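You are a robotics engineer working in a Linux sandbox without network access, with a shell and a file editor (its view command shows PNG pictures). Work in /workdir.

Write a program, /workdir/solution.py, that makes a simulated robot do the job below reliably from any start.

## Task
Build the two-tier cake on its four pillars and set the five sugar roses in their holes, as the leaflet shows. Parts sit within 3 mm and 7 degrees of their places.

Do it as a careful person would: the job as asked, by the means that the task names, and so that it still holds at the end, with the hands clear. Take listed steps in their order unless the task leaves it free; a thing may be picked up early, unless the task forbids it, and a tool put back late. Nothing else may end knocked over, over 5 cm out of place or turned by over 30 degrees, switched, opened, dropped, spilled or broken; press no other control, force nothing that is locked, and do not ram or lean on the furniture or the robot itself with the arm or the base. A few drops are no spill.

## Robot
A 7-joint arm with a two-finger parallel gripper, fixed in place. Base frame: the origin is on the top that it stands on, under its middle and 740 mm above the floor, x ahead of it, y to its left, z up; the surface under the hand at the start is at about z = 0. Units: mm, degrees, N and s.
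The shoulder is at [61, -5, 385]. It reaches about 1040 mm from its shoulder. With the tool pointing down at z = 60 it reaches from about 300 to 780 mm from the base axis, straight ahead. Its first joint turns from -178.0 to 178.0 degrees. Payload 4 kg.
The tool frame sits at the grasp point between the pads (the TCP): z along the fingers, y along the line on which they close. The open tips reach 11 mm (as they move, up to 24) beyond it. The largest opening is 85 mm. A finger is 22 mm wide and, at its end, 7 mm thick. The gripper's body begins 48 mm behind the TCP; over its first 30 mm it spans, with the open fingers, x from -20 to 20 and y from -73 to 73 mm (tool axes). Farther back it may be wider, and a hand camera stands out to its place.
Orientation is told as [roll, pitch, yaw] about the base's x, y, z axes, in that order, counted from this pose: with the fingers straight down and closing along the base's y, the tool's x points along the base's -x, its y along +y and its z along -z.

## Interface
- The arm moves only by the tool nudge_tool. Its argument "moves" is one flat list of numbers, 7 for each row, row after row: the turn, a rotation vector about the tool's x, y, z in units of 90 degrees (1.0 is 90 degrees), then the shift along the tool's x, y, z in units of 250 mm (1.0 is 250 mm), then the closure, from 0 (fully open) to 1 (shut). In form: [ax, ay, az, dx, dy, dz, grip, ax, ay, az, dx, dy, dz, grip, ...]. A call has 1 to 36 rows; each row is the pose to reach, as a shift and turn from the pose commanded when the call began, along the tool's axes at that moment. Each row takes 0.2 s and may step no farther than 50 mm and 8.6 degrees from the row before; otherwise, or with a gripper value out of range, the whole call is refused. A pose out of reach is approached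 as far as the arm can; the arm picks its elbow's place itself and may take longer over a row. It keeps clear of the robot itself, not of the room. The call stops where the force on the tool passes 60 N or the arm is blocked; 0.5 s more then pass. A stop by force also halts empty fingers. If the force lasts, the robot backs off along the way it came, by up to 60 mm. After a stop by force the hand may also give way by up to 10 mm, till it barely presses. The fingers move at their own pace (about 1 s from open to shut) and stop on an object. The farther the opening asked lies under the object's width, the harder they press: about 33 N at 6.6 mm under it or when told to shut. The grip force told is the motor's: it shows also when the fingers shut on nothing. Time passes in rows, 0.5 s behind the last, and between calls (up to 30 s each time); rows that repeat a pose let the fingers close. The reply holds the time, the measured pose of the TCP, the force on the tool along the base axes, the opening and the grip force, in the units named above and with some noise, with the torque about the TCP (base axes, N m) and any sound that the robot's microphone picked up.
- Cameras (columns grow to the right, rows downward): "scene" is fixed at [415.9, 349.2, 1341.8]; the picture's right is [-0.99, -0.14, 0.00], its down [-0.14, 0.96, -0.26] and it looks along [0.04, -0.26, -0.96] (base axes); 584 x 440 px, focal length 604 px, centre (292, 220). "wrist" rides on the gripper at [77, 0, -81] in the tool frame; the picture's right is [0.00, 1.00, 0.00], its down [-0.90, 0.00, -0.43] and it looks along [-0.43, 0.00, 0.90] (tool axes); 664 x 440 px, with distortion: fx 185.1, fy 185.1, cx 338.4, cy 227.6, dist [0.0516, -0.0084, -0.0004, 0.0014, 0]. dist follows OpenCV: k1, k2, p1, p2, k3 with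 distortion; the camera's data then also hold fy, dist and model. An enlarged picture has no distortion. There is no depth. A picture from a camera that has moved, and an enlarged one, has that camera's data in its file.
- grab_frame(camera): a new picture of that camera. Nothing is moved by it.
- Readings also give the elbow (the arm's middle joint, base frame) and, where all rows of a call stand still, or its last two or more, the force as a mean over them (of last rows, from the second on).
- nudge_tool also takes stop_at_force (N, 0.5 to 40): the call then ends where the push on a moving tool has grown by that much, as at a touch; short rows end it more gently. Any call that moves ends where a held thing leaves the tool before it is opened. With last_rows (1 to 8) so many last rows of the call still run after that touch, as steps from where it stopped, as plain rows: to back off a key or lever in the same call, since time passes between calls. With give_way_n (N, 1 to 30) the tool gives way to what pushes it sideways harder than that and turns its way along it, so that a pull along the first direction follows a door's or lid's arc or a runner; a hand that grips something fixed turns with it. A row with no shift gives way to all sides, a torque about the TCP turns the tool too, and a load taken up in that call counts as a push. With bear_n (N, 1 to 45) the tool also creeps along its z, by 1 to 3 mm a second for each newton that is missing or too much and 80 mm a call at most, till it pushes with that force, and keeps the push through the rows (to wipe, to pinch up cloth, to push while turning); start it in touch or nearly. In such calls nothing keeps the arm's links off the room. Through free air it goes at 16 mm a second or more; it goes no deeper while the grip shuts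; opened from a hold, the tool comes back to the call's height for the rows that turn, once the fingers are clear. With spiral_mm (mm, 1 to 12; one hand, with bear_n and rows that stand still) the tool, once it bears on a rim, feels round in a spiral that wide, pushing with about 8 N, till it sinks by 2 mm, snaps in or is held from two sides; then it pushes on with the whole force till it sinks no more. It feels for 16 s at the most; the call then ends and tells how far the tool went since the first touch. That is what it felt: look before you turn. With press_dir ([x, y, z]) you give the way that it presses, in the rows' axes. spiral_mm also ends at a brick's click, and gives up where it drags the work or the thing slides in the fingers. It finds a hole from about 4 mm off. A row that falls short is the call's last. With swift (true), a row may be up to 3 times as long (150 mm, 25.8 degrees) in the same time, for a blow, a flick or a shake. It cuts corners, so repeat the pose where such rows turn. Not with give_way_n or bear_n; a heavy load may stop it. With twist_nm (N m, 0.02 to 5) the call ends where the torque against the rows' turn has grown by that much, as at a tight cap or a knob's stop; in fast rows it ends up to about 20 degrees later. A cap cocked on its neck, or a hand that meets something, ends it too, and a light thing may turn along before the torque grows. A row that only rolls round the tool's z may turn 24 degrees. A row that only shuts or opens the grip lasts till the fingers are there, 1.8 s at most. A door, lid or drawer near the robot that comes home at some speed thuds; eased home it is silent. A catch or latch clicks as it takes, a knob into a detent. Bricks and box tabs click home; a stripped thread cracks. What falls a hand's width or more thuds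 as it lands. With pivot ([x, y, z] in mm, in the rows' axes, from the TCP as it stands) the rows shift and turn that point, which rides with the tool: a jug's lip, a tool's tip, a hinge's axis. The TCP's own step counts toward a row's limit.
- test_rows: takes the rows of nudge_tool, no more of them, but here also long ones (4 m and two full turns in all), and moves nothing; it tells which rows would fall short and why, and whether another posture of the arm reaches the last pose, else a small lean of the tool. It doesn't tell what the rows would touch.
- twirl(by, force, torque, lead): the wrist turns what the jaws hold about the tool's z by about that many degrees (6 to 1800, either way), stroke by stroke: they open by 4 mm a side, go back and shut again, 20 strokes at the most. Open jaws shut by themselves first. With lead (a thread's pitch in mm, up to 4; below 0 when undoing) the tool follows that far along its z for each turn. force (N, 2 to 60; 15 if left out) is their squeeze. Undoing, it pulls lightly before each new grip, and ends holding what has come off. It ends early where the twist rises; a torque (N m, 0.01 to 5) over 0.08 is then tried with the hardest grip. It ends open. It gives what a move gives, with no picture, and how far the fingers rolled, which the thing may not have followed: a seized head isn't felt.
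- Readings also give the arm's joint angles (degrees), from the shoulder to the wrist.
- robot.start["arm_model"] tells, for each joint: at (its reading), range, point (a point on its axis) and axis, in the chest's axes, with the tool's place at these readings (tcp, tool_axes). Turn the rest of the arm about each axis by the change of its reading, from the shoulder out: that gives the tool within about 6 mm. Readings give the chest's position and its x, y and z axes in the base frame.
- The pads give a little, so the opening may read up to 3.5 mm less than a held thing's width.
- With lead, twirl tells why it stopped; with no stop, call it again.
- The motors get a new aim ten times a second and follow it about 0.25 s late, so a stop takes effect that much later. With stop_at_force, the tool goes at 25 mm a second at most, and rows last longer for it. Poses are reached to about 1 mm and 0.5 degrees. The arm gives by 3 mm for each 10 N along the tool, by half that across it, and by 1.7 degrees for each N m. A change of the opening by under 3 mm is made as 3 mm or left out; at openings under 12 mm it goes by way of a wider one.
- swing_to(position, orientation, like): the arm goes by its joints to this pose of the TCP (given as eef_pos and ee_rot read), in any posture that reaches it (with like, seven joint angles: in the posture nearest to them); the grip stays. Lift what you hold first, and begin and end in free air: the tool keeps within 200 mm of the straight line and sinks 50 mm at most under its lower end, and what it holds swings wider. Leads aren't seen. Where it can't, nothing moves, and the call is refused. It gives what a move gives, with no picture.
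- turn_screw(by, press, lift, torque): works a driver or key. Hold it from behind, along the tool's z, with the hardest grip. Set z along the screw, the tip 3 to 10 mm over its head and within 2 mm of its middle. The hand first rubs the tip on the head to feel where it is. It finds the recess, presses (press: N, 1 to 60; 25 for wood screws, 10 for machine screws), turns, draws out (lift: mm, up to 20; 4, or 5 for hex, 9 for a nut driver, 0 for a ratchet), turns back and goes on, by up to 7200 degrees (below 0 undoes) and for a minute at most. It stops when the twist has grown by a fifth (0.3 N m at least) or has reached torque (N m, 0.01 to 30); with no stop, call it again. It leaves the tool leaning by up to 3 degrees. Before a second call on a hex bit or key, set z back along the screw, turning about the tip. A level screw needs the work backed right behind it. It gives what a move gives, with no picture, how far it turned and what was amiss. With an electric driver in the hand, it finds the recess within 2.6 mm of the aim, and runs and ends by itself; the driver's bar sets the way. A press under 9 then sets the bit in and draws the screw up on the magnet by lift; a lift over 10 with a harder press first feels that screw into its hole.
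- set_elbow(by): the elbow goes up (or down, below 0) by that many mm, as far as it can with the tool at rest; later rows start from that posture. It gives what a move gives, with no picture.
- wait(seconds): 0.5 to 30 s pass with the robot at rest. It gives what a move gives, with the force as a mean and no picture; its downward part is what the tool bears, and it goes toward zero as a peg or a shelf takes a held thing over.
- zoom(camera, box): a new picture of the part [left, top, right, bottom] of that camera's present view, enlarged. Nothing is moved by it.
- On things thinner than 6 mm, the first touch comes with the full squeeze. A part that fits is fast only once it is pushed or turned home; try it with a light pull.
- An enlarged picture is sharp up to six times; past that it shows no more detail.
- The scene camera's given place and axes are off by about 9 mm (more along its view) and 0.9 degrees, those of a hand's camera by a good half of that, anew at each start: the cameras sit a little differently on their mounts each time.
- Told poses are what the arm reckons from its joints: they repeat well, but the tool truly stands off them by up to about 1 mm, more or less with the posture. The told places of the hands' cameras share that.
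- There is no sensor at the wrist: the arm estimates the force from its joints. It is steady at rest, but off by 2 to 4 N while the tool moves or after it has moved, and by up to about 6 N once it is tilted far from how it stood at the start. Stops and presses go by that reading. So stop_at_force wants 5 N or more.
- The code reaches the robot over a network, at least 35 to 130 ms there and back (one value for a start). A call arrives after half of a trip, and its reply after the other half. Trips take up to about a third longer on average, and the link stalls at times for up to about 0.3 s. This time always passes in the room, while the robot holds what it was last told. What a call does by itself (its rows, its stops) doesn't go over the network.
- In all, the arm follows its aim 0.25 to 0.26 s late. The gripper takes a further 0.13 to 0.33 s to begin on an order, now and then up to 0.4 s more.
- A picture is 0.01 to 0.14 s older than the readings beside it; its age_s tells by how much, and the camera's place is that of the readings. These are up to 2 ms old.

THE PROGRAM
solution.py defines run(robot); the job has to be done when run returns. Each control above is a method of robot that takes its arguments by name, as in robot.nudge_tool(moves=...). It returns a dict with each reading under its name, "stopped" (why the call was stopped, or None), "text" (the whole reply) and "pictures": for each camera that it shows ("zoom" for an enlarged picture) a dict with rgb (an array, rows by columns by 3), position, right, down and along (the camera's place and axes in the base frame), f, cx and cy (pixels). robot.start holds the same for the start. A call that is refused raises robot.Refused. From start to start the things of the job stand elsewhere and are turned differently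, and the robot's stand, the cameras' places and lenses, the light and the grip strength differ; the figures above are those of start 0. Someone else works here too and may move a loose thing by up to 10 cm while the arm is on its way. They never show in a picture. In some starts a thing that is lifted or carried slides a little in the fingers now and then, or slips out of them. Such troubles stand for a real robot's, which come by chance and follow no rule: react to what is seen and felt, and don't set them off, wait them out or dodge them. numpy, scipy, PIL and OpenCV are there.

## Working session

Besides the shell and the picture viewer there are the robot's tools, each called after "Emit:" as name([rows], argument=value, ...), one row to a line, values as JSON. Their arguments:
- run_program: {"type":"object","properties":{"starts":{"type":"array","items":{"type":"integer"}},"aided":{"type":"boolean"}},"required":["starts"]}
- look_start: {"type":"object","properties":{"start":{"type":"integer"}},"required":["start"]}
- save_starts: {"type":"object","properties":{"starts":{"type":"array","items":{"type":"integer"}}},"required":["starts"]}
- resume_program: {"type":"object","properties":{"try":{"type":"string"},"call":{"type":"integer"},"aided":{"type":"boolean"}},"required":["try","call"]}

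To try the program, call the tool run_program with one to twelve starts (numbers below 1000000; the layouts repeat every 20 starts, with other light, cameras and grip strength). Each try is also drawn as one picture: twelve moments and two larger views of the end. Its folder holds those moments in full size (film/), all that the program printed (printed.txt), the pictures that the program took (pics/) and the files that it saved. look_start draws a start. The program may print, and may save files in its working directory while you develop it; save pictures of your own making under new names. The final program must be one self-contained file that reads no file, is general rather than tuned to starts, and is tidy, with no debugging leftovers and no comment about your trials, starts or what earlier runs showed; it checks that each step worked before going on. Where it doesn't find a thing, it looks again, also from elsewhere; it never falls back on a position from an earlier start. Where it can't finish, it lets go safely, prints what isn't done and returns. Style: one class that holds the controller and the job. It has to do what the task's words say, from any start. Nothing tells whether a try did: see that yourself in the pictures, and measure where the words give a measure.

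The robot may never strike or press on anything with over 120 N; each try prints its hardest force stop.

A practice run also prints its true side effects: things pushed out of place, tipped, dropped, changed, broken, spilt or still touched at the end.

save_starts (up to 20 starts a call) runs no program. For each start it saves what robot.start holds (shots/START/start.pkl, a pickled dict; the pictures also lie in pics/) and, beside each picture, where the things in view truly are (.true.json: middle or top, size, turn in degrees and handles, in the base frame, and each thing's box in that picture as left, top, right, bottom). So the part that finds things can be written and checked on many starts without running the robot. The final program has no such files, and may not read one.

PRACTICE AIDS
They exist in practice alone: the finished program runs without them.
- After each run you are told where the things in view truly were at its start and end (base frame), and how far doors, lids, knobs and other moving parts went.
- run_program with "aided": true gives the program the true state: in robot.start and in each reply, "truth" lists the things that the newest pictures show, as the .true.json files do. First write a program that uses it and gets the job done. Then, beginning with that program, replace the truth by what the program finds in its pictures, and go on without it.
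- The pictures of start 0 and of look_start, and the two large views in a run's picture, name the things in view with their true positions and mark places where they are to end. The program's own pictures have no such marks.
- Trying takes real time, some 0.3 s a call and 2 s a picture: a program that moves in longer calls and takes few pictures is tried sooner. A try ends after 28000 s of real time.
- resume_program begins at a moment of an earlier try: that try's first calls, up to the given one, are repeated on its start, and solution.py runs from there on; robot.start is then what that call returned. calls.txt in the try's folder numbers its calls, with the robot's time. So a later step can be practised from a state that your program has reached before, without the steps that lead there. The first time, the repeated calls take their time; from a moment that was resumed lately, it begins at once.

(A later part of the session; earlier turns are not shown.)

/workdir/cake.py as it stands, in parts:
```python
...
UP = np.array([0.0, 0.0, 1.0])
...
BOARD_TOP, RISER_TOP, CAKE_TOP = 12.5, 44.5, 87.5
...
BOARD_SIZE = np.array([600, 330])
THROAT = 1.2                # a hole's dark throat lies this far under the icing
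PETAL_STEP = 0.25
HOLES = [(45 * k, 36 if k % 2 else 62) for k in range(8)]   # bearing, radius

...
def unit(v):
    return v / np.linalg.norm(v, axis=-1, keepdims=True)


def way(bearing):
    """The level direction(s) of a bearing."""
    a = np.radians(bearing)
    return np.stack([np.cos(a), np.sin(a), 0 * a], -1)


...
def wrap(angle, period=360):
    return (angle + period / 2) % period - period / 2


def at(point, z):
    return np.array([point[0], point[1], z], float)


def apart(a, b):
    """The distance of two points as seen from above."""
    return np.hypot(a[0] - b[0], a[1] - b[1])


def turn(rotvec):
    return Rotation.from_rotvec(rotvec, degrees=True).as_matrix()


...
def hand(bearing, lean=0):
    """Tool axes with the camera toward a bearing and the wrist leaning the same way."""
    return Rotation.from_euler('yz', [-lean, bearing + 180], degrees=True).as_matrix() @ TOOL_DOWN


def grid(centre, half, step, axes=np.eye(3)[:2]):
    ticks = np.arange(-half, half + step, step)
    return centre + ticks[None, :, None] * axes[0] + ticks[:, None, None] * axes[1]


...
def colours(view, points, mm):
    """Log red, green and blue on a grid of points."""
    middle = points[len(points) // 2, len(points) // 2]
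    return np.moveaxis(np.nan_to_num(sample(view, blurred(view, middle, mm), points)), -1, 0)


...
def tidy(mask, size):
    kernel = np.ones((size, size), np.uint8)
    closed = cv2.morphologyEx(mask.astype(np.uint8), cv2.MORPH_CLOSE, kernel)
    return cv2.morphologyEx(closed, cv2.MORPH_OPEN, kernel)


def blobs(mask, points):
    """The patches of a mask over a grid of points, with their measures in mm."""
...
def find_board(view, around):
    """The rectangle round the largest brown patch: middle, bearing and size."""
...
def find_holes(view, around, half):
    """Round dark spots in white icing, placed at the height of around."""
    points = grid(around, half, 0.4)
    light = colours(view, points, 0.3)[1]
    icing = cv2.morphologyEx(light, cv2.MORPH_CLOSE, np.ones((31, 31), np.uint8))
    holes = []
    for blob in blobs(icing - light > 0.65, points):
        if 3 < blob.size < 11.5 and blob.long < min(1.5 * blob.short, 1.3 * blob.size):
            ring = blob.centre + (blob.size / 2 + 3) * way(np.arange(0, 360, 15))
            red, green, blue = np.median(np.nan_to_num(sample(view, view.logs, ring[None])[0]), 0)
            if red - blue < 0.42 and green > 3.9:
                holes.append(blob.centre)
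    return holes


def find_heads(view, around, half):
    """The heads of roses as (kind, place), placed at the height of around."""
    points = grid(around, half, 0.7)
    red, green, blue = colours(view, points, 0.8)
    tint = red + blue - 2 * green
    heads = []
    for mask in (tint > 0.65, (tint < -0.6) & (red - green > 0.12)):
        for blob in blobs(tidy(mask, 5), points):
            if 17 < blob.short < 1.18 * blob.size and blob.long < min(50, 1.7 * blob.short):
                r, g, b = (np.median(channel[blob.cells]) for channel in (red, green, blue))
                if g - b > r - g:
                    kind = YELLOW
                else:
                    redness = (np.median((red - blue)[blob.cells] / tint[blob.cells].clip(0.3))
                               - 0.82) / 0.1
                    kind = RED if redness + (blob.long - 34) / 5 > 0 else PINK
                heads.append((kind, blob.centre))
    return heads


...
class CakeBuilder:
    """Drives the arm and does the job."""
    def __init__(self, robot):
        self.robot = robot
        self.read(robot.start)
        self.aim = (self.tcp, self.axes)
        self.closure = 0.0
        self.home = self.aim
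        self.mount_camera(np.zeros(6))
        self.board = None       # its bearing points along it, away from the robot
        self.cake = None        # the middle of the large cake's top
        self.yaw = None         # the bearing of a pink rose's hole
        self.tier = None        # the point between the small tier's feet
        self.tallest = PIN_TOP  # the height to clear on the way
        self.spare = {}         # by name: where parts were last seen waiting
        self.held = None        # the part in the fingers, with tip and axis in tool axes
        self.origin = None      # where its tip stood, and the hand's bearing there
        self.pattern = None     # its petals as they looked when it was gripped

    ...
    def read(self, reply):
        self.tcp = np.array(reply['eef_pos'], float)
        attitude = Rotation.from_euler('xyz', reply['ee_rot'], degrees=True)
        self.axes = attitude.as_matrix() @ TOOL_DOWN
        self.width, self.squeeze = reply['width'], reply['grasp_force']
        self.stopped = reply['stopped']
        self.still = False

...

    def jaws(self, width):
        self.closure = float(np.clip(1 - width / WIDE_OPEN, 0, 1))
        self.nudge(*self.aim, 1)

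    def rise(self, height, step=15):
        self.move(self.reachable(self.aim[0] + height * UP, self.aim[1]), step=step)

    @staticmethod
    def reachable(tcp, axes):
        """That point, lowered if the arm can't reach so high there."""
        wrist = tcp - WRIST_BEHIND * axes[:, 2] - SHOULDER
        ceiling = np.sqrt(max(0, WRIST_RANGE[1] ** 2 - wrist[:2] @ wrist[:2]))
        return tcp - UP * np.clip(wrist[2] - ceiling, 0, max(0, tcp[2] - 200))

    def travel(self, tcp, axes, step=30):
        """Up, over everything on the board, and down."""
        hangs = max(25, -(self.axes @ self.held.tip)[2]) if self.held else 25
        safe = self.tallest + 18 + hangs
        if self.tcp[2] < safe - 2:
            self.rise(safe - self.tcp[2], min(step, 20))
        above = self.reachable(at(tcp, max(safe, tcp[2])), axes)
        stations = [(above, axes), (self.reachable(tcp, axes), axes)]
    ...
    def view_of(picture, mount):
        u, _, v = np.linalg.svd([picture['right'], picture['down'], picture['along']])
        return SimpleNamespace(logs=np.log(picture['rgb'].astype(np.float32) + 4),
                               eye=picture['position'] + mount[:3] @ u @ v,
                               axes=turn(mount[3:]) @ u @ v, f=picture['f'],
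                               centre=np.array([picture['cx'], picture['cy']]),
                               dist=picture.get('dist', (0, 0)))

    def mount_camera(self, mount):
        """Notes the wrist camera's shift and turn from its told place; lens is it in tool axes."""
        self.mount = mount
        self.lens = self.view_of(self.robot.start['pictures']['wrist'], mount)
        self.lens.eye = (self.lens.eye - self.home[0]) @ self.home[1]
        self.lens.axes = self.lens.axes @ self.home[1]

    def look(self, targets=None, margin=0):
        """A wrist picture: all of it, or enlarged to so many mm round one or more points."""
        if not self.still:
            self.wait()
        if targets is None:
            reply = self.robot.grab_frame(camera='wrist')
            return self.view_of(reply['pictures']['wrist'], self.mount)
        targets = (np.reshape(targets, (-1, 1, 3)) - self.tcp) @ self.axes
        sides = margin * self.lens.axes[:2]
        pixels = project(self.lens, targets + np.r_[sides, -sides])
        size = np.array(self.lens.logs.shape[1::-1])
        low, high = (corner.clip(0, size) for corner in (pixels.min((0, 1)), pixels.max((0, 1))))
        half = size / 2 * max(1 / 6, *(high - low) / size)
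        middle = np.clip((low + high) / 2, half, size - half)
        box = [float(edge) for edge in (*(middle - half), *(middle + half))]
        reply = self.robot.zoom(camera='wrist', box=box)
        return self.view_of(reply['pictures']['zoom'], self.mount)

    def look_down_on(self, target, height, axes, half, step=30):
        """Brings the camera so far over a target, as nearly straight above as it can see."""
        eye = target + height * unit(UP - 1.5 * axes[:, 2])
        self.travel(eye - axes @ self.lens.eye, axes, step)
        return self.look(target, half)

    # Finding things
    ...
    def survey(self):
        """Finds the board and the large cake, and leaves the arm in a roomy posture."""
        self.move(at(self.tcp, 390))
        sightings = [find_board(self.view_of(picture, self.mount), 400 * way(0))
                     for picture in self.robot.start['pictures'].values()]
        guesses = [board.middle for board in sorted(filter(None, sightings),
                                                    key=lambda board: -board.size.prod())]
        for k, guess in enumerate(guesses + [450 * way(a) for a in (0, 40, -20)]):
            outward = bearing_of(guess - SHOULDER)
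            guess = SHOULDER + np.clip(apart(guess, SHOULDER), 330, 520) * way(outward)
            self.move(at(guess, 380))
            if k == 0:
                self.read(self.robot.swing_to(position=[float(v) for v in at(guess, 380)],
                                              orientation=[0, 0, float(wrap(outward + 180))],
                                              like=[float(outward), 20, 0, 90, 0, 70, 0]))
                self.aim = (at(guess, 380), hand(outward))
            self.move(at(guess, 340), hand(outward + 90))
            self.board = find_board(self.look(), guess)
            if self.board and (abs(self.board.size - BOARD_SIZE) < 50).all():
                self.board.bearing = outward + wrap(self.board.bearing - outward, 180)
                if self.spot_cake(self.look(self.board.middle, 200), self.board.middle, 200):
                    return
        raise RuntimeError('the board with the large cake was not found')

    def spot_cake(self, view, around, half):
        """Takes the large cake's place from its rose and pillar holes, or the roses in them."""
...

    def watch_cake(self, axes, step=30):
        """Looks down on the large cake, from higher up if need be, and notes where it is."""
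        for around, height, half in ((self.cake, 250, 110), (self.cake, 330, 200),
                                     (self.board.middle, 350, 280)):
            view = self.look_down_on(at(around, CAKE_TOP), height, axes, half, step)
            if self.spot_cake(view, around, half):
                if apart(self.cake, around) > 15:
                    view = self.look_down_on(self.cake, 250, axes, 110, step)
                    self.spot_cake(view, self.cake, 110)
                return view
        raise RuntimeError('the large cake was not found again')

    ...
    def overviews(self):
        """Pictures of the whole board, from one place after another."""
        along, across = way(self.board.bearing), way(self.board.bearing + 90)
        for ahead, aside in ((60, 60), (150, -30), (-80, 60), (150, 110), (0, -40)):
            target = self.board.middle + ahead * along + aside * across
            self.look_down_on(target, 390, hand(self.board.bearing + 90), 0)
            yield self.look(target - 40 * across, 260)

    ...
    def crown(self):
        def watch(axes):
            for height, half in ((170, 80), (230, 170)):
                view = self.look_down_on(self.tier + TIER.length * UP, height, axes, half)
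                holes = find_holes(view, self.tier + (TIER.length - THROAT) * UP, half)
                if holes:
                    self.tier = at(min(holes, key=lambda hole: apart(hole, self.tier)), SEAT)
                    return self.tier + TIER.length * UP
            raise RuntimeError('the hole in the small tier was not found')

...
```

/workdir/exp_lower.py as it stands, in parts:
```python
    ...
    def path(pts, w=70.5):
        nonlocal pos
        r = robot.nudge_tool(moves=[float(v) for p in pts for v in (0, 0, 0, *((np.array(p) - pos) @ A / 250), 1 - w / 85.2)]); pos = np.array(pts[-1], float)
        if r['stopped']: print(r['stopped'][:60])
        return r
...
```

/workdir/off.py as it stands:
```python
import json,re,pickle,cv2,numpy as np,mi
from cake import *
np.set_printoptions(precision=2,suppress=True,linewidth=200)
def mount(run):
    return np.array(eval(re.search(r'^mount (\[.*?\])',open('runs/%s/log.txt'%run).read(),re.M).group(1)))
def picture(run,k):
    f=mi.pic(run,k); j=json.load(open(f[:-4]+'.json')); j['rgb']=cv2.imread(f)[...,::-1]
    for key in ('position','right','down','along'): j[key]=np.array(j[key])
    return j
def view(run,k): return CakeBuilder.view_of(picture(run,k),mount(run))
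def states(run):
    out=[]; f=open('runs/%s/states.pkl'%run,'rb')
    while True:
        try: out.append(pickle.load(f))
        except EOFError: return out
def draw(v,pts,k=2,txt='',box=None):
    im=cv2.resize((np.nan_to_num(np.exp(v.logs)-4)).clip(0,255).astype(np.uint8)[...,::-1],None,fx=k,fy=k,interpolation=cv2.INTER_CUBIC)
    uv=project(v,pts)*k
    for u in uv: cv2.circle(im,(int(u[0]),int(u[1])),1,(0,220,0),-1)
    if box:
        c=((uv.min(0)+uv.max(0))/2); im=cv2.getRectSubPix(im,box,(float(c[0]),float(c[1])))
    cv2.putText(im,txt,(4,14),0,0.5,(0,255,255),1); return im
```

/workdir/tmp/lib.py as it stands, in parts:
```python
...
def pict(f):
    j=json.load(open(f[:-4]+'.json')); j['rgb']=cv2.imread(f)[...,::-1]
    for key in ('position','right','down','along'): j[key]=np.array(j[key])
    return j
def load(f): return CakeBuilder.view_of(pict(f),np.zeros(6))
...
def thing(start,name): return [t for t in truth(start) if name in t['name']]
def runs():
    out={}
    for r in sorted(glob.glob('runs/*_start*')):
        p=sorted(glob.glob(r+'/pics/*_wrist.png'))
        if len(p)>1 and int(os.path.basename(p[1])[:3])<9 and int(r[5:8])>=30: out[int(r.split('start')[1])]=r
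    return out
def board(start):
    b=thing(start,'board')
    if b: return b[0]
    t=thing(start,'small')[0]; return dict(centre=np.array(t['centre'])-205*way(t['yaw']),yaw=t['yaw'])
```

View /workdir/tmp/m.png

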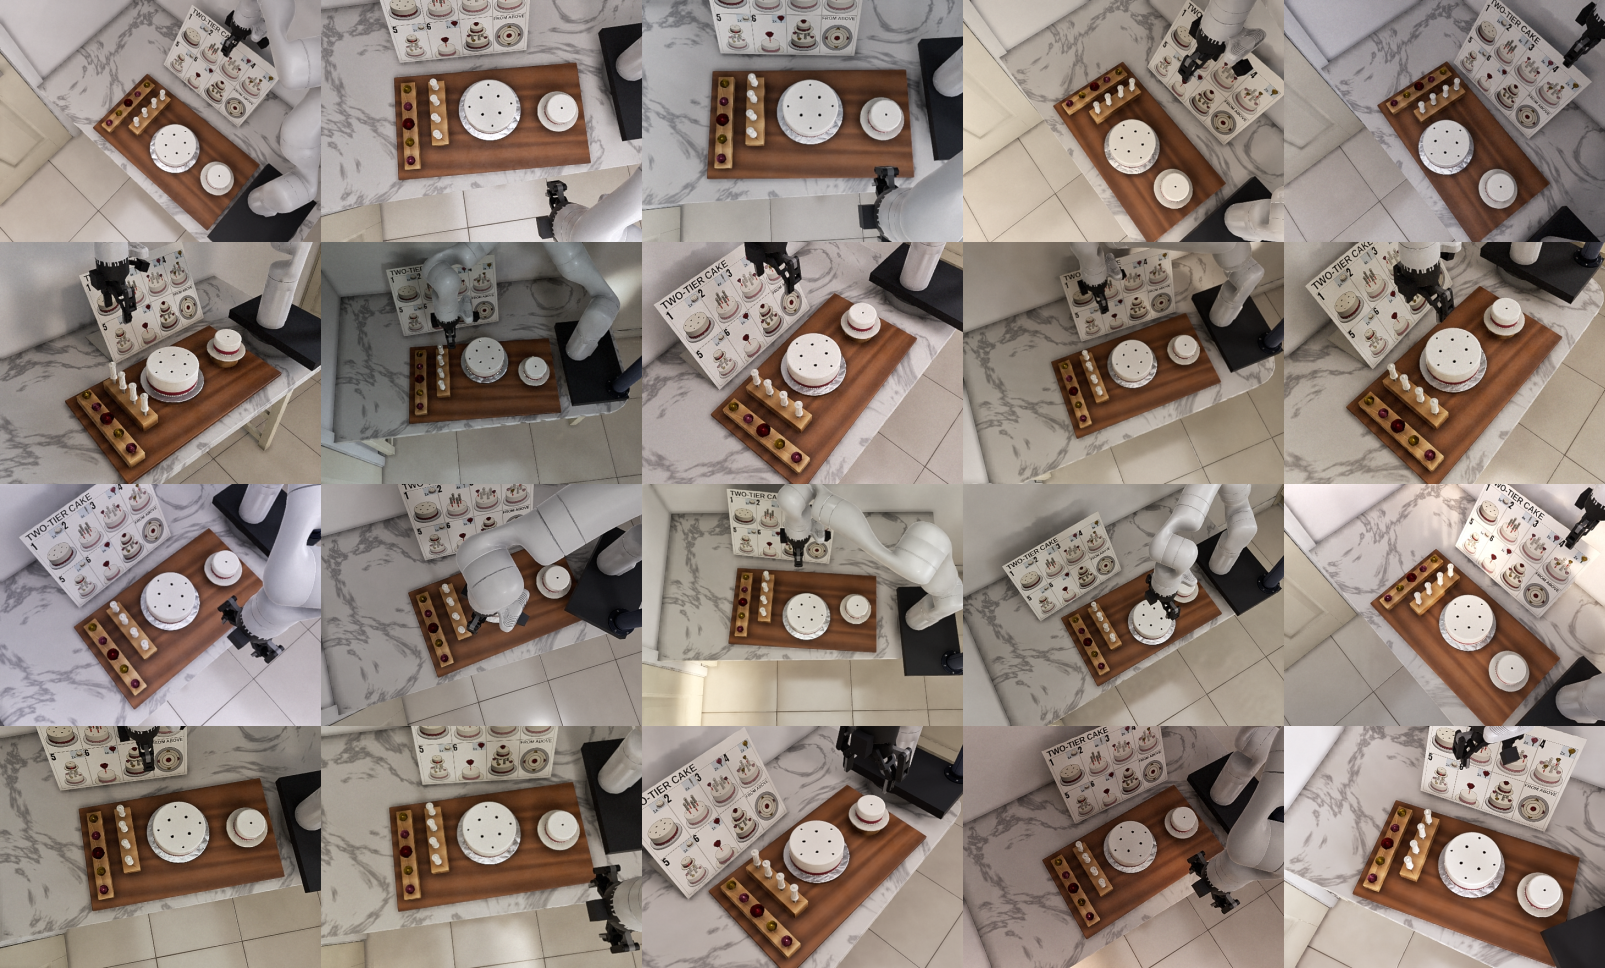

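```bash
cd /workdir && cat >> tmp/lib.py <<'E'
def pics(r): return [f for f in sorted(glob.glob(r+'/pics/*.png')) if '/000_' not in f]
def icing(s,r):
    v=load(sorted(glob.glob(r+'/pics/*_wrist.png'))[1]); c=np.array(thing(s,'large')[0]['centre'])
    return np.median(colours(v,grid(at(c,CAKE_TOP),30,2),1).reshape(3,-1),1)
def mount_of(r):
    try: return np.array(eval(re.search(r'^mount (\[.*?\])',open(r+'/log.txt').read(),re.M).group(1)))
    except Exception: return np.zeros(6)
E
cat > tmp/b4.py <<'E'
from lib import *
rows={}
for s,r in sorted(runs().items()):
    if s==179: continue
    ice=icing(s,r); m=mount_of(r)
    P=pics(r)
    for k,f in enumerate(P):
        if k<6: continue
        j=json.load(open(f[:-4]+'.json'))
        if j['position'][2]>380: break
    for bal in (0,1):
        v=CakeBuilder.view_of(pict(f),m)
        if bal: v.logs-=(ice-5.3).astype(np.float32)
        for t in thing(s,'sugar'):
            pts=grid(at(t['centre'],54),28,0.7); red,green,blue=colours(v,pts,0.8); tint=red+blue-2*green
            kind=t['name'].split()[0]
            mask=(tint<-0.6)&(red-green>0.12) if kind=='yellow' else tint>0.65
            b=max(blobs(tidy(mask,5),pts),key=lambda b:b.size,default=None)
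            if b is None: print('none',s,kind,bal); continue
            c=b.cells
            rows.setdefault((kind,bal),[]).append([np.median(tint[c]),np.median((red-green)[c]),np.median((red-blue)[c]),np.median(((red-blue)/tint.clip(0.3))[c]),b.short,b.long,b.short/b.size,b.long/b.short,np.median(red[c])])
print('tint rg rb ratio short long short/size long/short red')
for k,a in sorted(rows.items()):
    a=np.array(a); print(k,len(a)); print('  min',a.min(0)); print('  med',np.median(a,0)); print('  max',a.max(0))
E
python3 tmp/b4.py
```

```text
none 42 pink 0
none 42 pink 0
none 42 yellow 0
none 42 yellow 0
none 42 red 0
none 42 pink 1
none 42 pink 1
none 42 yellow 1
none 42 yellow 1
none 42 red 1
none 44 pink 0
none 44 pink 0
none 44 yellow 0
none 44 yellow 0
none 44 red 0
none 44 pink 1
none 44 pink 1
none 44 yellow 1
none 44 yellow 1
none 44 red 1
none 45 pink 0
none 45 pink 0
none 45 yellow 0
none 45 yellow 0
none 45 red 0
none 45 pink 1
none 45 pink 1
none 45 yellow 1
none 45 yellow 1
none 45 red 1
none 46 pink 0
none 46 pink 0
none 46 yellow 0
none 46 yellow 0
none 46 red 0
none 46 pink 1
none 46 pink 1
none 46 yellow 1
none 46 yellow 1
none 46 red 1
none 48 pink 0
none 48 pink 0
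none 48 yellow 0
none 48 yellow 0
none 48 red 0
none 48 pink 1
none 48 pink 1
none 48 yellow 1
none 48 yellow 1
none 48 red 1
none 51 pink 0
none 51 pink 0
none 51 yellow 0
none 51 yellow 0
none 51 red 0
none 51 pink 1
none 51 pink 1
none 51 yellow 1
none 51 yellow 1
none 51 red 1
none 53 pink 0
none 53 pink 0
none 53 yellow 0
none 53 yellow 0
none 53 red 0
none 53 pink 1
none 53 pink 1
none 53 yellow 1
none 53 yellow 1
none 53 red 1
none 60 pink 0
none 60 pink 0
none 60 yellow 0
none 60 yellow 0
none 60 red 0
none 60 pink 1
none 60 pink 1
none 60 yellow 1
none 60 yellow 1
none 60 red 1
none 61 pink 0
none 61 pink 0
none 61 yellow 0
none 61 yellow 0
none 61 red 0
none 61 pink 1
none 61 pink 1
none 61 yellow 1
none 61 yellow 1
none 61 red 1
none 63 pink 0
none 63 pink 0
none 63 yellow 0
none 63 yellow 0
none 63 red 0
none 63 pink 1
none 63 pink 1
none 63 yellow 1
none 63 yellow 1
none 63 red 1
none 65 pink 0
none 65 pink 0
none 65 yellow 0
none 65 yellow 0
none 65 red 0
none 65 pink 1
none 65 pink 1
none 65 yellow 1
none 65 yellow 1
none 65 red 1
none 67 pink 0
none 67 pink 0
none 67 yellow 0
none 67 yellow 0
none 67 red 0
none 67 pink 1
none 67 pink 1
none 67 yellow 1
none 67 yellow 1
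none 67 red 1
none 69 pink 0
none 69 pink 0
none 69 yellow 0
none 69 yellow 0
none 69 red 0
none 69 pink 1
none 69 pink 1
none 69 yellow 1
none 69 yellow 1
none 69 red 1
none 70 pink 0
none 70 pink 0
none 70 yellow 0
none 70 yellow 0
none 70 red 0
none 70 pink 1
none 70 pink 1
none 70 yellow 1
none 70 yellow 1
none 70 red 1
none 72 pink 0
none 72 pink 0
none 72 yellow 0
none 72 yellow 0
none 72 red 0
none 72 pink 1
none 72 pink 1
none 72 yellow 1
none 72 yellow 1
none 72 red 1
none 82 pink 0
none 82 pink 0
none 82 yellow 0
none 82 yellow 0
none 82 red 0
none 82 pink 1
none 82 pink 1
none 82 yellow 1
none 82 yellow 1
none 82 red 1
none 90 pink 0
none 90 pink 0
none 90 yellow 0
none 90 yellow 0
none 90 red 0
none 90 pink 1
none 90 pink 1
none 90 yellow 1
none 90 yellow 1
none 90 red 1
none 99 pink 0
none 99 pink 0
none 99 yellow 0
none 99 yellow 0
none 99 red 0
none 99 pink 1
none 99 pink 1
none 99 yellow 1
none 99 yellow 1
none 99 red 1
none 104 pink 0
none 104 pink 0
none 104 yellow 0
none 104 yellow 0
none 104 red 0
none 104 pink 1
none 104 pink 1
none 104 yellow 1
none 104 yellow 1
none 104 red 1
none 106 pink 0
none 106 pink 0
none 106 yellow 0
none 106 yellow 0
none 106 red 0
none 106 pink 1
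none 106 pink 1
none 106 yellow 1
none 106 yellow 1
none 106 red 1
none 112 pink 0
none 112 pink 0
none 112 yellow 0
none 112 yellow 0
none 112 red 0
none 112 pink 1
none 112 pink 1
none 112 yellow 1
none 112 yellow 1
none 112 red 1
none 113 pink 0
none 113 pink 0
none 113 yellow 0
none 113 yellow 0
none 113 red 0
none 113 pink 1
none 113 pink 1
none 113 yellow 1
none 113 yellow 1
none 113 red 1
none 114 pink 0
none 114 pink 0
none 114 yellow 0
none 114 yellow 0
none 114 red 0
none 114 pink 1
none 114 pink 1
none 114 yellow 1
none 114 yellow 1
none 114 red 1
none 115 pink 0
none 115 pink 0
none 115 yellow 0
none 115 yellow 0
none 115 red 0
none 115 pink 1
none 115 pink 1
none 115 yellow 1
none 115 yellow 1
none 115 red 1
none 116 pink 0
none 116 pink 0
none 116 yellow 0
none 116 yellow 0
none 116 red 0
none 116 pink 1
none 116 pink 1
none 116 yellow 1
none 116 yellow 1
none 116 red 1
none 117 pink 0
none 117 pink 0
none 117 yellow 0
none 117 yellow 0
none 117 red 0
none 117 pink 1
none 117 pink 1
none 117 yellow 1
none 117 yellow 1
none 117 red 1
none 120 pink 0
none 120 pink 0
none 120 yellow 0
none 120 yellow 0
none 120 red 0
none 120 pink 1
none 120 pink 1
none 120 yellow 1
none 120 yellow 1
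none 120 red 1
none 123 pink 0
none 123 pink 0
none 123 yellow 0
none 123 yellow 0
none 123 red 0
none 123 pink 1
none 123 pink 1
none 123 yellow 1
none 123 yellow 1
none 123 red 1
none 125 pink 0
none 125 pink 0
none 125 yellow 0
none 125 yellow 0
none 125 red 0
none 125 pink 1
none 125 pink 1
none 125 yellow 1
none 125 yellow 1
none 125 red 1
none 127 pink 0
none 127 pink 0
none 127 yellow 0
none 127 yellow 0
none 127 red 0
none 127 pink 1
none 127 pink 1
none 127 yellow 1
none 127 yellow 1
none 127 red 1
none 131 pink 0
none 131 pink 0
none 131 yellow 0
none 131 yellow 0
none 131 red 0
none 131 pink 1
none 131 pink 1
none 131 yellow 1
none 131 yellow 1
none 131 red 1
none 138 pink 0
none 138 pink 0
none 138 yellow 0
none 138 yellow 0
none 138 red 0
none 138 pink 1
none 138 pink 1
none 138 yellow 1
none 138 yellow 1
none 138 red 1
none 139 pink 0
none 139 pink 0
none 139 yellow 0
none 139 yellow 0
none 139 red 0
none 139 pink 1
none 139 pink 1
none 139 yellow 1
none 139 yellow 1
none 139 red 1
none 149 pink 0
none 149 pink 0
none 149 yellow 0
none 149 yellow 0
none 149 red 0
none 149 pink 1
none 149 pink 1
none 149 yellow 1
none 149 yellow 1
none 149 red 1
none 160 pink 0
none 160 pink 0
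none 160 yellow 0
none 160 yellow 0
none 160 red 0
none 160 pink 1
none 160 pink 1
none 160 yellow 1
none 160 yellow 1
none 160 red 1
none 165 pink 0
none 165 pink 0
none 165 yellow 0
none 165 yellow 0
none 165 red 0
none 165 pink 1
none 165 pink 1
none 165 yellow 1
none 165 yellow 1
none 165 red 1
none 167 pink 0
none 167 pink 0
none 167 yellow 0
none 167 yellow 0
none 167 red 0
none 167 pink 1
none 167 pink 1
none 167 yellow 1
none 167 yellow 1
none 167 red 1
none 171 pink 0
none 171 pink 0
none 171 yellow 0
none 171 yellow 0
none 171 red 0
none 171 pink 1
none 171 pink 1
none 171 yellow 1
none 171 yellow 1
none 171 red 1
none 173 pink 0
none 173 pink 0
none 173 yellow 0
none 173 yellow 0
none 173 red 0
none 173 pink 1
none 173 pink 1
none 173 yellow 1
none 173 yellow 1
none 173 red 1
none 182 pink 0
none 182 pink 0
none 182 yellow 0
none 182 yellow 0
none 182 red 0
none 182 pink 1
none 182 pink 1
none 182 yellow 1
none 182 yellow 1
none 182 red 1
none 186 pink 0
none 186 pink 0
none 186 yellow 0
none 186 yellow 0
none 186 red 0
none 186 pink 1
none 186 pink 1
none 186 yellow 1
none 186 yellow 1
none 186 red 1
none 188 pink 0
none 188 pink 0
none 188 yellow 0
none 188 yellow 0
none 188 red 0
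none 188 pink 1
none 188 pink 1
none 188 yellow 1
none 188 yellow 1
none 188 red 1
none 194 pink 0
none 194 pink 0
none 194 yellow 0
none 194 yellow 0
none 194 red 0
none 194 pink 1
none 194 pink 1
none 194 yellow 1
none 194 yellow 1
none 194 red 1
tint rg rb ratio short long short/size long/short red
```

```bash
cd /workdir && cat > tmp/b5.py <<'E'
from lib import *
for f in pics('runs/075_start160')[:12]:
    j=json.load(open(f[:-4]+'.json')); print(os.path.basename(f),np.array(j['position']),round(j['f']))
E
python3 tmp/b5.py | head -20
```

```text
007_wrist.png [417.   96.4 422.4] 185
008_zoom.png [417.   96.4 422.4] 438
013_zoom.png [423.7 119.3 257.6] 433
018_zoom.png [497.3  53.2 331.8] 588
022_zoom.png [521.9  56.7 237.8] 410
027_zoom.png [443.  -30.  257.3] 432
033_zoom.png [487.7  92.6 401.2] 1120
034_zoom.png [487.7  92.6 401.2] 312
039_zoom.png [586.7 157.8 245.1] 657
050_zoom.png [419.6  44.  336.7] 445
051_zoom.png [419.6  44.  336.7] 502
056_zoom.png [451.   17.6 277.8] 484
```

```bash
cd /workdir && sed -i "s/if j\['position'\]\[2\]>380: break/if j['position'][2]>380 and j['f']<400: break/" tmp/b4.py && python3 tmp/b4.py | tail -40
```

```text
tint rg rb ratio short long short/size long/short red
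('pink', 0) 86
  min [ 1.21  0.87  0.48  0.34 23.9  26.    0.96  1.02  3.84]
  med [ 1.43  1.13  0.81  0.53 26.24 27.43  0.98  1.05  4.17]
  max [ 1.67  1.31  1.23  0.84 27.86 28.95  0.99  1.09  4.47]
('pink', 1) 86
  min [ 1.21  0.91  0.54  0.39 24.05 26.28  0.95  1.02  3.85]
  med [ 1.42  1.1   0.76  0.48 26.15 27.39  0.98  1.05  4.14]
  max [ 1.66  1.25  1.    0.66 28.09 29.13  0.99  1.11  4.47]
('red', 0) 43
  min [ 1.53  1.56  1.61  0.81 33.99 36.11  0.94  1.01  3.21]
  med [ 1.9   1.84  1.81  0.93 36.15 37.51  0.98  1.04  3.68]
  max [ 2.13  2.07  2.04  1.02 38.22 39.68  1.    1.16  3.99]
('red', 1) 43
  min [ 1.58  1.47  1.4   0.84 33.98 36.2   0.94  1.01  3.39]
  med [ 1.9   1.82  1.76  0.9  36.18 37.48  0.98  1.04  3.65]
  max [ 2.12  2.03  1.96  0.98 38.2  39.74  1.    1.16  4.01]
('yellow', 0) 86
  min [-1.41  0.25  1.87  6.23 22.9  26.77  0.85  1.    4.  ]
  med [-1.28  0.4   2.1   7.02 26.79 28.58  0.97  1.08  4.28]
  max [-1.03  0.5   2.32  7.74 27.96 32.89  1.    1.44  4.67]
('yellow', 1) 86
  min [-1.4   0.29  1.88  6.28 21.96 26.88  0.83  1.01  3.99]
  med [-1.28  0.36  2.05  6.85 26.84 28.63  0.97  1.07  4.25]
  max [-1.01  0.44  2.14  7.13 27.69 32.46  1.01  1.48  4.68]
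```

```bash
cd /workdir && cat > tmp/b6.py <<'E'
from lib import *
def fb(view, around, a):
    points = grid(at(around, BOARD_TOP), 600, 4)
    red, green, blue = colours(view, points, 1)
    cast = np.median(view.logs[::4, ::4, 0] - view.logs[::4, ::4, 1])
    patch = max(blobs(tidy(red - green > cast + a, 3), points), key=lambda blob: blob.size, default=None)
    if patch is None or patch.size < 200: return None
    middle, size, bearing = cv2.minAreaRect(points[patch.cells][:, :2].astype(np.float32))
    return SimpleNamespace(middle=at(middle, BOARD_TOP), size=np.sort(size)[::-1], bearing=bearing + 90 * (size[1] > size[0]))
sets={'wrist':[(s,load(sorted(glob.glob(r+'/pics/*_wrist.png'))[1])) for s,r in sorted(runs().items())],
 'scene':[(s,load(r+'/pics/000_scene.png')) for s,r in sorted(runs().items())]+[(s,load('shots/%d/pics/000_scene.png'%s)) for s in list(range(20))+list(range(1000,1020))]}
for name,V in sets.items():
  for a in (0.08,0.11,0.14,0.17,0.2,0.23,0.26,0.29):
    E=[]; bad=[]
    for s,v in V:
        b=board(s); f=fb(v,400*way(0),a)
        if f is None or (abs(f.size-BOARD_SIZE)>50).any(): bad.append(s); continue
        E.append([*(f.size-BOARD_SIZE),apart(f.middle,b['centre']),abs(wrap(f.bearing-b['yaw'],180))])
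    E=np.array(E); print(name,a,'min',E.min(0)[:2].round(),'max',E.max(0).round(1),'bad',len(bad),bad[:12])
E
python3 tmp/b6.py | tail -40
```

```text
wrist 0.08 min [-17.  -8.] max [27.4 12.8 12.8  0.8] bad 10 [51, 69, 99, 114, 116, 123, 131, 139, 171, 179]
wrist 0.11 min [-20. -10.] max [39.9 26.5 12.4  0.9] bad 5 [51, 99, 131, 139, 171]
wrist 0.14 min [-19. -12.] max [47.8 18.2 27.4  1. ] bad 3 [99, 131, 139]
wrist 0.17 min [-22. -12.] max [44.3  9.  17.8  1. ] bad 2 [99, 131]
wrist 0.2 min [-24. -14.] max [38.7  8.4 14.9  1. ] bad 2 [99, 131]
wrist 0.23 min [-24. -18.] max [27.3  7.8 13.6  0.9] bad 1 [131]
wrist 0.26 min [-28. -18.] max [35.3  7.7 13.6  0.9] bad 0 []
wrist 0.29 min [-47. -18.] max [17.2  6.3 24.4  0.9] bad 0 []
scene 0.08 min [-50.  -6.] max [26.6 19.  66.8  2. ] bad 17 [46, 61, 65, 114, 116, 120, 127, 138, 186, 0, 12, 17]
scene 0.11 min [-38.  -6.] max [44.  35.4 66.7  2.1] bad 7 [46, 61, 104, 127, 186, 0, 1018]
scene 0.14 min [-38.  -7.] max [18.4 35.  66.6  2. ] bad 6 [46, 61, 104, 127, 186, 1018]
scene 0.17 min [-39.  -7.] max [17.9 22.5 66.6  2. ] bad 6 [46, 61, 104, 127, 186, 1018]
scene 0.2 min [-41.  -8.] max [17.9 13.9 67.7  2. ] bad 5 [46, 61, 104, 127, 186]
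scene 0.23 min [-44.  -8.] max [17.7 13.5 68.8  2. ] bad 5 [46, 61, 104, 127, 186]
scene 0.26 min [-46. -10.] max [17.4 12.2 69.8  2. ] bad 5 [46, 61, 104, 127, 186]
scene 0.29 min [-47. -10.] max [47.2 10.4 69.6  2.1] bad 4 [46, 104, 127, 186]
```

```bash
cd /workdir && cat > tmp/b7.py <<'E'
from lib import *
R=runs(); ims=[]
for s in (131,99,139):
    v=load(sorted(glob.glob(R[s]+'/pics/*_wrist.png'))[1]); pts=grid(at(board(s)['centre'],12.5),400,1.6)
    c=colours(v,pts,1); im=(np.exp(np.moveaxis(c,0,-1))-4).clip(0,255).astype(np.uint8)[...,::-1].copy()
    cast = np.median(v.logs[::4, ::4, 0] - v.logs[::4, ::4, 1]); m=(c[0]-c[1]>cast+0.17).astype(np.uint8)
    cv2.drawContours(im,cv2.findContours(m,cv2.RETR_LIST,cv2.CHAIN_APPROX_NONE)[0],-1,(0,255,0),1); ims.append(im)
cv2.imwrite('tmp/m.png',np.hstack(ims))
E
python3 tmp/b7.py
```

```text
(no output)
```

View /workdir/tmp/m.png

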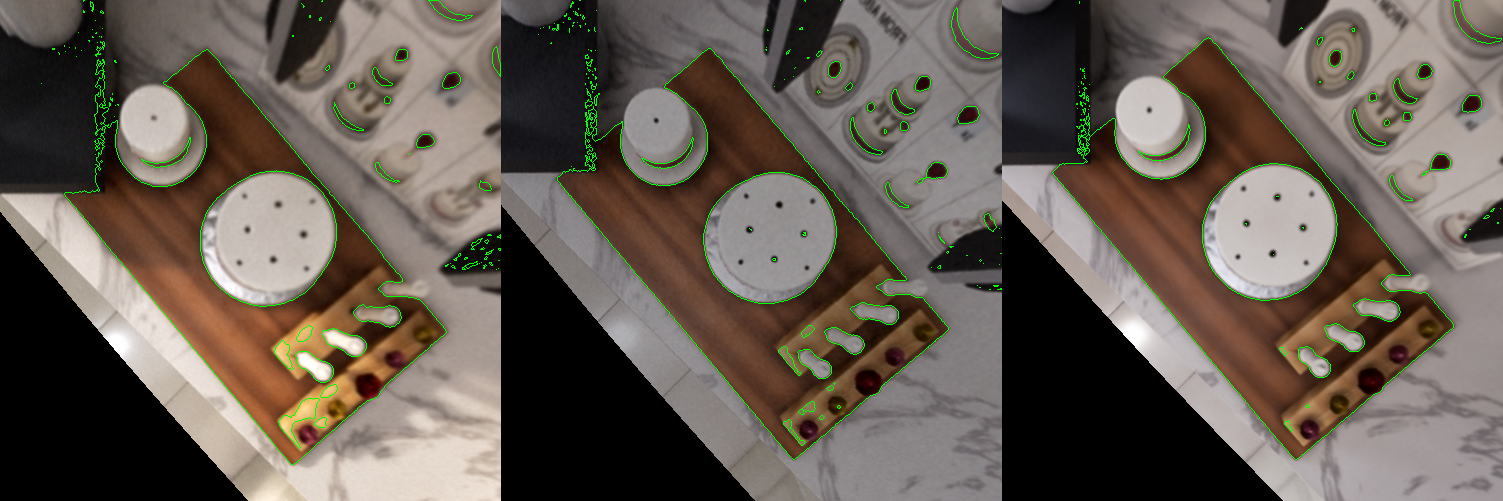

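```bash
cd /workdir && sed -i 's/patch = max(blobs(tidy(red - green > cast + a, 3)/patch = max(blobs(tidy((red - green > cast + a[0]) \& (red > np.median(view.logs[::4,::4,0]) - a[1]), 3)/; s/for a in (0.08,0.11,0.14,0.17,0.2,0.23,0.26,0.29):/for a in product((0.12,0.17,0.22),(1.1,1.4,1.7)):/' tmp/b6.py && python3 tmp/b6.py | tail -40
```

```text
wrist (0.12, 1.1) min [-20. -10.] max [21.  13.1 12.7  0.8] bad 0 []
wrist (0.12, 1.4) min [-20. -10.] max [21.  13.1 12.7  0.8] bad 0 []
wrist (0.12, 1.7) min [-20. -10.] max [25.2 18.4 12.7  0.8] bad 0 []
wrist (0.17, 1.1) min [-22. -12.] max [17.7  9.  12.7  1. ] bad 0 []
wrist (0.17, 1.4) min [-22. -12.] max [20.7  9.  13.1  1. ] bad 0 []
wrist (0.17, 1.7) min [-22. -12.] max [20.7  9.  13.2  1. ] bad 0 []
wrist (0.22, 1.1) min [-24. -18.] max [16.7  8.2 13.3  1. ] bad 0 []
wrist (0.22, 1.4) min [-24. -18.] max [19.6  8.2 13.5  0.9] bad 0 []
wrist (0.22, 1.7) min [-24. -18.] max [19.6  8.2 13.6  0.9] bad 0 []
scene (0.12, 1.1) min [-38.  -7.] max [42.3 22.2 66.7  2. ] bad 4 [46, 61, 104, 186]
scene (0.12, 1.4) min [-38.  -7.] max [18.3 16.6 66.7  2. ] bad 5 [46, 61, 104, 127, 186]
scene (0.12, 1.7) min [-38.  -7.] max [25.6 18.  66.7  2. ] bad 5 [46, 61, 104, 127, 186]
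scene (0.17, 1.1) min [-39.  -8.] max [37.3 20.8 66.6  2. ] bad 4 [46, 61, 104, 186]
scene (0.17, 1.4) min [-39.  -7.] max [17.9 14.8 66.6  2. ] bad 5 [46, 61, 104, 127, 186]
scene (0.17, 1.7) min [-39.  -7.] max [17.9 14.8 66.6  2. ] bad 5 [46, 61, 104, 127, 186]
scene (0.22, 1.1) min [-44.  -9.] max [37.7 19.1 68.9  2. ] bad 4 [46, 61, 104, 186]
scene (0.22, 1.4) min [-44.  -8.] max [18.1 13.9 68.9  2. ] bad 5 [46, 61, 104, 127, 186]
scene (0.22, 1.7) min [-44.  -8.] max [18.1 13.9 68.9  2. ] bad 5 [46, 61, 104, 127, 186]
```

```bash
cd /workdir && python3 - <<'E'
s=open('cake.py').read()
def rep(a,b,n=1):
    global s
    assert s.count(a)==n,(a,s.count(a)); s=s.replace(a,b)
rep('''    red, green, blue = colours(view, points, 1)
    patch = max(blobs(tidy((red - green > 0.27) & (red - blue > 0.5), 3), points),
                key=lambda blob: blob.size, default=None)
''','''    red, green, _ = colours(view, points, 1)
    usual_red, usual_hue = np.median([view.logs[..., 0], view.logs @ [1, -1, 0]], (1, 2))
    brown = (red - green > usual_hue + 0.17) & (red > usual_red - 1.4)
    patch = max(blobs(tidy(brown, 3), points), key=lambda blob: blob.size, default=None)
''')
rep('''PETAL_STEP = 0.25
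''','''ICING = 5.3                 # pictures are balanced so that white icing has this log colour
PETAL_STEP = 0.25
''')
rep("if red - blue < 0.42 and green > 3.9:","if red - blue < 0.36 and green > 3.9:")
rep("- 0.82) / 0.1","- 0.75) / 0.1")
rep('''        self.home = self.aim
        self.mount_camera(np.zeros(6))
''','''        self.home = self.aim
        self.cast = np.zeros(3, np.float32)
        self.mount_camera(np.zeros(6))
''')
rep('''    @staticmethod
    def view_of(picture, mount):
        u, _, v = np.linalg.svd([picture['right'], picture['down'], picture['along']])
        return SimpleNamespace(logs=np.log(picture['rgb'].astype(np.float32) + 4),
                               eye=picture['position'] + mount[:3] @ u @ v,
                               axes=turn(mount[3:]) @ u @ v, f=picture['f'],
''','''    def view_of(self, picture):
        u, _, v = np.linalg.svd([picture['right'], picture['down'], picture['along']])
        return SimpleNamespace(logs=np.log(picture['rgb'].astype(np.float32) + 4) - self.cast,
                               eye=picture['position'] + self.mount[:3] @ u @ v,
                               axes=turn(self.mount[3:]) @ u @ v, f=picture['f'],
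''')
rep("self.view_of(self.robot.start['pictures']['wrist'], mount)","self.view_of(self.robot.start['pictures']['wrist'])")
rep('''            reply = self.robot.grab_frame(camera='wrist')
            return self.view_of(reply['pictures']['wrist'], self.mount)
''','''            return self.view_of(self.robot.grab_frame(camera='wrist')['pictures']['wrist'])
''')
rep('''        reply = self.robot.zoom(camera='wrist', box=box)
        return self.view_of(reply['pictures']['zoom'], self.mount)

    def look_down_on(self, target, height, axes, half, step=30):
        """Brings the camera so far over a target, as nearly straight above as it can see."""
        eye = target + height * unit(UP - 1.5 * axes[:, 2])
        self.travel(eye - axes @ self.lens.eye, axes, step)
        return self.look(target, half)
''','''        return self.view_of(self.robot.zoom(camera='wrist', box=box)['pictures']['zoom'])

    def hover(self, target, height, axes):
        """Brings the camera so far over a target, as nearly straight above as it can see."""
        eye = target + height * unit(UP - 1.5 * axes[:, 2])
        self.travel(eye - axes @ self.lens.eye, axes)

    def look_down_on(self, target, height, axes, half):
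        self.hover(target, height, axes)
        return self.look(target, half)
''')
rep("find_board(self.view_of(picture, self.mount), 400 * way(0))","find_board(self.view_of(picture), 400 * way(0))")
rep('''                if self.spot_cake(self.look(self.board.middle, 200), self.board.middle, 200):
                    return
''','''                view = self.look(self.board.middle, 200)
                if self.spot_cake(view, self.board.middle, 200):
                    self.cast += np.median(colours(view, grid(self.cake, 30, 2), 1), (1, 2)) - ICING
                    return
''')
rep("def watch_cake(self, axes, step=30):","def watch_cake(self, axes):")
rep("height, axes, half, step)\n            if self.spot_cake","height, axes, half)\n            if self.spot_cake")
rep("250, axes, 110, step)","250, axes, 110)")
rep("self.look_down_on(target, 390, hand(self.board.bearing + 90), 0)","self.hover(target, 390, hand(self.board.bearing + 90))")
open('cake.py','w').write(s)
E
grep -n "watch_cake(\|step)" cake.py | head -20; awk 'length>100' cake.py
cat >> tmp/lib.py <<'E'
def mkview(p,mount=np.zeros(6),cast=np.zeros(3)): return CakeBuilder.view_of(SimpleNamespace(mount=mount,cast=np.float32(cast)),p)
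def load(f,*a): return mkview(pict(f),*a)
E
sed -i 's/CakeBuilder.view_of(picture(run,k),mount(run))/CakeBuilder.view_of(SimpleNamespace(mount=mount(run),cast=0),picture(run,k))/' off.py
```

```text
96:    ticks = np.arange(-half, half + step, step)
306:            scores = cv2.matchTemplate(petals(view, middle, leaning, jaw, 12 + 6 * step), pattern,
434:            if self.nudge(tcp, axes, step):
461:        self.move(self.reachable(self.aim[0] + height * UP, self.aim[1]), step=step)
482:            if not self.move(place, attitude, step) and np.linalg.norm(self.tcp - place) > 15:
572:    def watch_cake(self, axes):
611:            self.watch_cake(hand(outward))
825:            self.watch_cake(axes)
925:                self.watch_cake(hand(self.board.bearing + 45))
```

Emit:
save_starts(starts=[1020,1021,1022,1023,1024,1025,1026,1027,1028,1029,1030,1031,1032,1033,1034,1035,1036,1037,1038,1039])

```text
shots/1020: start.pkl, pics/000_scene.true.json, pics/000_wrist.true.json
shots/1021: start.pkl, pics/000_scene.true.json, pics/000_wrist.true.json
shots/1022: start.pkl, pics/000_scene.true.json, pics/000_wrist.true.json
shots/1023: start.pkl, pics/000_scene.true.json, pics/000_wrist.true.json
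shots/1024: start.pkl, pics/000_scene.true.json, pics/000_wrist.true.json
shots/1025: start.pkl, pics/000_scene.true.json, pics/000_wrist.true.json
shots/1026: start.pkl, pics/000_scene.true.json, pics/000_wrist.true.json
shots/1027: start.pkl, pics/000_scene.true.json, pics/000_wrist.true.json
shots/1028: start.pkl, pics/000_scene.true.json, pics/000_wrist.true.json
shots/1029: start.pkl, pics/000_scene.true.json, pics/000_wrist.true.json
shots/1030: start.pkl, pics/000_scene.true.json, pics/000_wrist.true.json
shots/1031: start.pkl, pics/000_scene.true.json, pics/000_wrist.true.json
shots/1032: start.pkl, pics/000_scene.true.json, pics/000_wrist.true.json
shots/1033: start.pkl, pics/000_scene.true.json, pics/000_wrist.true.json
shots/1034: start.pkl, pics/000_scene.true.json, pics/000_wrist.true.json
shots/1035: start.pkl, pics/000_scene.true.json, pics/000_wrist.true.json
shots/1036: start.pkl, pics/000_scene.true.json, pics/000_wrist.true.json
shots/1037: start.pkl, pics/000_scene.true.json, pics/000_wrist.true.json
shots/1038: start.pkl, pics/000_scene.true.json, pics/000_wrist.true.json
shots/1039: start.pkl, pics/000_scene.true.json, pics/000_wrist.true.json
```

Emit:
save_starts(starts=[1040,1041,1042,1043,1044,1045,1046,1047,1048,1049,1050,1051,1052,1053,1054,1055,1056,1057,1058,1059])

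```text
shots/1040: start.pkl, pics/000_scene.true.json, pics/000_wrist.true.json
shots/1041: start.pkl, pics/000_scene.true.json, pics/000_wrist.true.json
shots/1042: start.pkl, pics/000_scene.true.json, pics/000_wrist.true.json
shots/1043: start.pkl, pics/000_scene.true.json, pics/000_wrist.true.json
shots/1044: start.pkl, pics/000_scene.true.json, pics/000_wrist.true.json
shots/1045: start.pkl, pics/000_scene.true.json, pics/000_wrist.true.json
shots/1046: start.pkl, pics/000_scene.true.json, pics/000_wrist.true.json
shots/1047: start.pkl, pics/000_scene.true.json, pics/000_wrist.true.json
shots/1048: start.pkl, pics/000_scene.true.json, pics/000_wrist.true.json
shots/1049: start.pkl, pics/000_scene.true.json, pics/000_wrist.true.json
shots/1050: start.pkl, pics/000_scene.true.json, pics/000_wrist.true.json
shots/1051: start.pkl, pics/000_scene.true.json, pics/000_wrist.true.json
shots/1052: start.pkl, pics/000_scene.true.json, pics/000_wrist.true.json
shots/1053: start.pkl, pics/000_scene.true.json, pics/000_wrist.true.json
start 1054: the simulator could not run this start; take another
shots/1055: start.pkl, pics/000_scene.true.json, pics/000_wrist.true.json
shots/1056: start.pkl, pics/000_scene.true.json, pics/000_wrist.true.json
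shots/1057: start.pkl, pics/000_scene.true.json, pics/000_wrist.true.json
shots/1058: start.pkl, pics/000_scene.true.json, pics/000_wrist.true.json
shots/1059: start.pkl, pics/000_scene.true.json, pics/000_wrist.true.json
```

Emit:
save_starts(starts=[1060,1061,1062,1063,1064,1065,1066,1067,1068,1069,1070,1071,1072,1073,1074,1075,1076,1077,1078,1079])

```text
shots/1060: start.pkl, pics/000_scene.true.json, pics/000_wrist.true.json
shots/1061: start.pkl, pics/000_scene.true.json, pics/000_wrist.true.json
shots/1062: start.pkl, pics/000_scene.true.json, pics/000_wrist.true.json
shots/1063: start.pkl, pics/000_scene.true.json, pics/000_wrist.true.json
shots/1064: start.pkl, pics/000_scene.true.json, pics/000_wrist.true.json
shots/1065: start.pkl, pics/000_scene.true.json, pics/000_wrist.true.json
shots/1066: start.pkl, pics/000_scene.true.json, pics/000_wrist.true.json
shots/1067: start.pkl, pics/000_scene.true.json, pics/000_wrist.true.json
shots/1068: start.pkl, pics/000_scene.true.json, pics/000_wrist.true.json
shots/1069: start.pkl, pics/000_scene.true.json, pics/000_wrist.true.json
shots/1070: start.pkl, pics/000_scene.true.json, pics/000_wrist.true.json
shots/1071: start.pkl, pics/000_scene.true.json, pics/000_wrist.true.json
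shots/1072: start.pkl, pics/000_scene.true.json, pics/000_wrist.true.json
shots/1073: start.pkl, pics/000_scene.true.json, pics/000_wrist.true.json
shots/1074: start.pkl, pics/000_scene.true.json, pics/000_wrist.true.json
shots/1075: start.pkl, pics/000_scene.true.json, pics/000_wrist.true.json
shots/1076: start.pkl, pics/000_scene.true.json, pics/000_wrist.true.json
shots/1077: start.pkl, pics/000_scene.true.json, pics/000_wrist.true.json
shots/1078: start.pkl, pics/000_scene.true.json, pics/000_wrist.true.json
shots/1079: start.pkl, pics/000_scene.true.json, pics/000_wrist.true.json
```

Emit:
save_starts(starts=[1080,1081,1082,1083,1084,1085,1086,1087,1088,1089,1090,1091,1092,1093,1094,1095,1096,1097,1098,1099])

```text
shots/1080: start.pkl, pics/000_scene.true.json, pics/000_wrist.true.json
shots/1081: start.pkl, pics/000_scene.true.json, pics/000_wrist.true.json
shots/1082: start.pkl, pics/000_scene.true.json, pics/000_wrist.true.json
shots/1083: start.pkl, pics/000_scene.true.json, pics/000_wrist.true.json
shots/1084: start.pkl, pics/000_scene.true.json, pics/000_wrist.true.json
shots/1085: start.pkl, pics/000_scene.true.json, pics/000_wrist.true.json
shots/1086: start.pkl, pics/000_scene.true.json, pics/000_wrist.true.json
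shots/1087: start.pkl, pics/000_scene.true.json, pics/000_wrist.true.json
shots/1088: start.pkl, pics/000_scene.true.json, pics/000_wrist.true.json
shots/1089: start.pkl, pics/000_scene.true.json, pics/000_wrist.true.json
shots/1090: start.pkl, pics/000_scene.true.json, pics/000_wrist.true.json
shots/1091: start.pkl, pics/000_scene.true.json, pics/000_wrist.true.json
shots/1092: start.pkl, pics/000_scene.true.json, pics/000_wrist.true.json
shots/1093: start.pkl, pics/000_scene.true.json, pics/000_wrist.true.json
shots/1094: start.pkl, pics/000_scene.true.json, pics/000_wrist.true.json
shots/1095: start.pkl, pics/000_scene.true.json, pics/000_wrist.true.json
shots/1096: start.pkl, pics/000_scene.true.json, pics/000_wrist.true.json
shots/1097: start.pkl, pics/000_scene.true.json, pics/000_wrist.true.json
shots/1098: start.pkl, pics/000_scene.true.json, pics/000_wrist.true.json
shots/1099: start.pkl, pics/000_scene.true.json, pics/000_wrist.true.json
```

Emit:
save_starts(starts=[1100,1101,1102,1103,1104,1105,1106,1107,1108,1109,1110,1111,1112,1113,1114,1115,1116,1117,1118,1119])

```text
shots/1100: start.pkl, pics/000_scene.true.json, pics/000_wrist.true.json
shots/1101: start.pkl, pics/000_scene.true.json, pics/000_wrist.true.json
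shots/1102: start.pkl, pics/000_scene.true.json, pics/000_wrist.true.json
shots/1103: start.pkl, pics/000_scene.true.json, pics/000_wrist.true.json
shots/1104: start.pkl, pics/000_scene.true.json, pics/000_wrist.true.json
shots/1105: start.pkl, pics/000_scene.true.json, pics/000_wrist.true.json
shots/1106: start.pkl, pics/000_scene.true.json, pics/000_wrist.true.json
shots/1107: start.pkl, pics/000_scene.true.json, pics/000_wrist.true.json
shots/1108: start.pkl, pics/000_scene.true.json, pics/000_wrist.true.json
shots/1109: start.pkl, pics/000_scene.true.json, pics/000_wrist.true.json
shots/1110: start.pkl, pics/000_scene.true.json, pics/000_wrist.true.json
shots/1111: start.pkl, pics/000_scene.true.json, pics/000_wrist.true.json
shots/1112: start.pkl, pics/000_scene.true.json, pics/000_wrist.true.json
shots/1113: start.pkl, pics/000_scene.true.json, pics/000_wrist.true.json
shots/1114: start.pkl, pics/000_scene.true.json, pics/000_wrist.true.json
shots/1115: start.pkl, pics/000_scene.true.json, pics/000_wrist.true.json
shots/1116: start.pkl, pics/000_scene.true.json, pics/000_wrist.true.json
shots/1117: start.pkl, pics/000_scene.true.json, pics/000_wrist.true.json
shots/1118: start.pkl, pics/000_scene.true.json, pics/000_wrist.true.json
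shots/1119: start.pkl, pics/000_scene.true.json, pics/000_wrist.true.json
```

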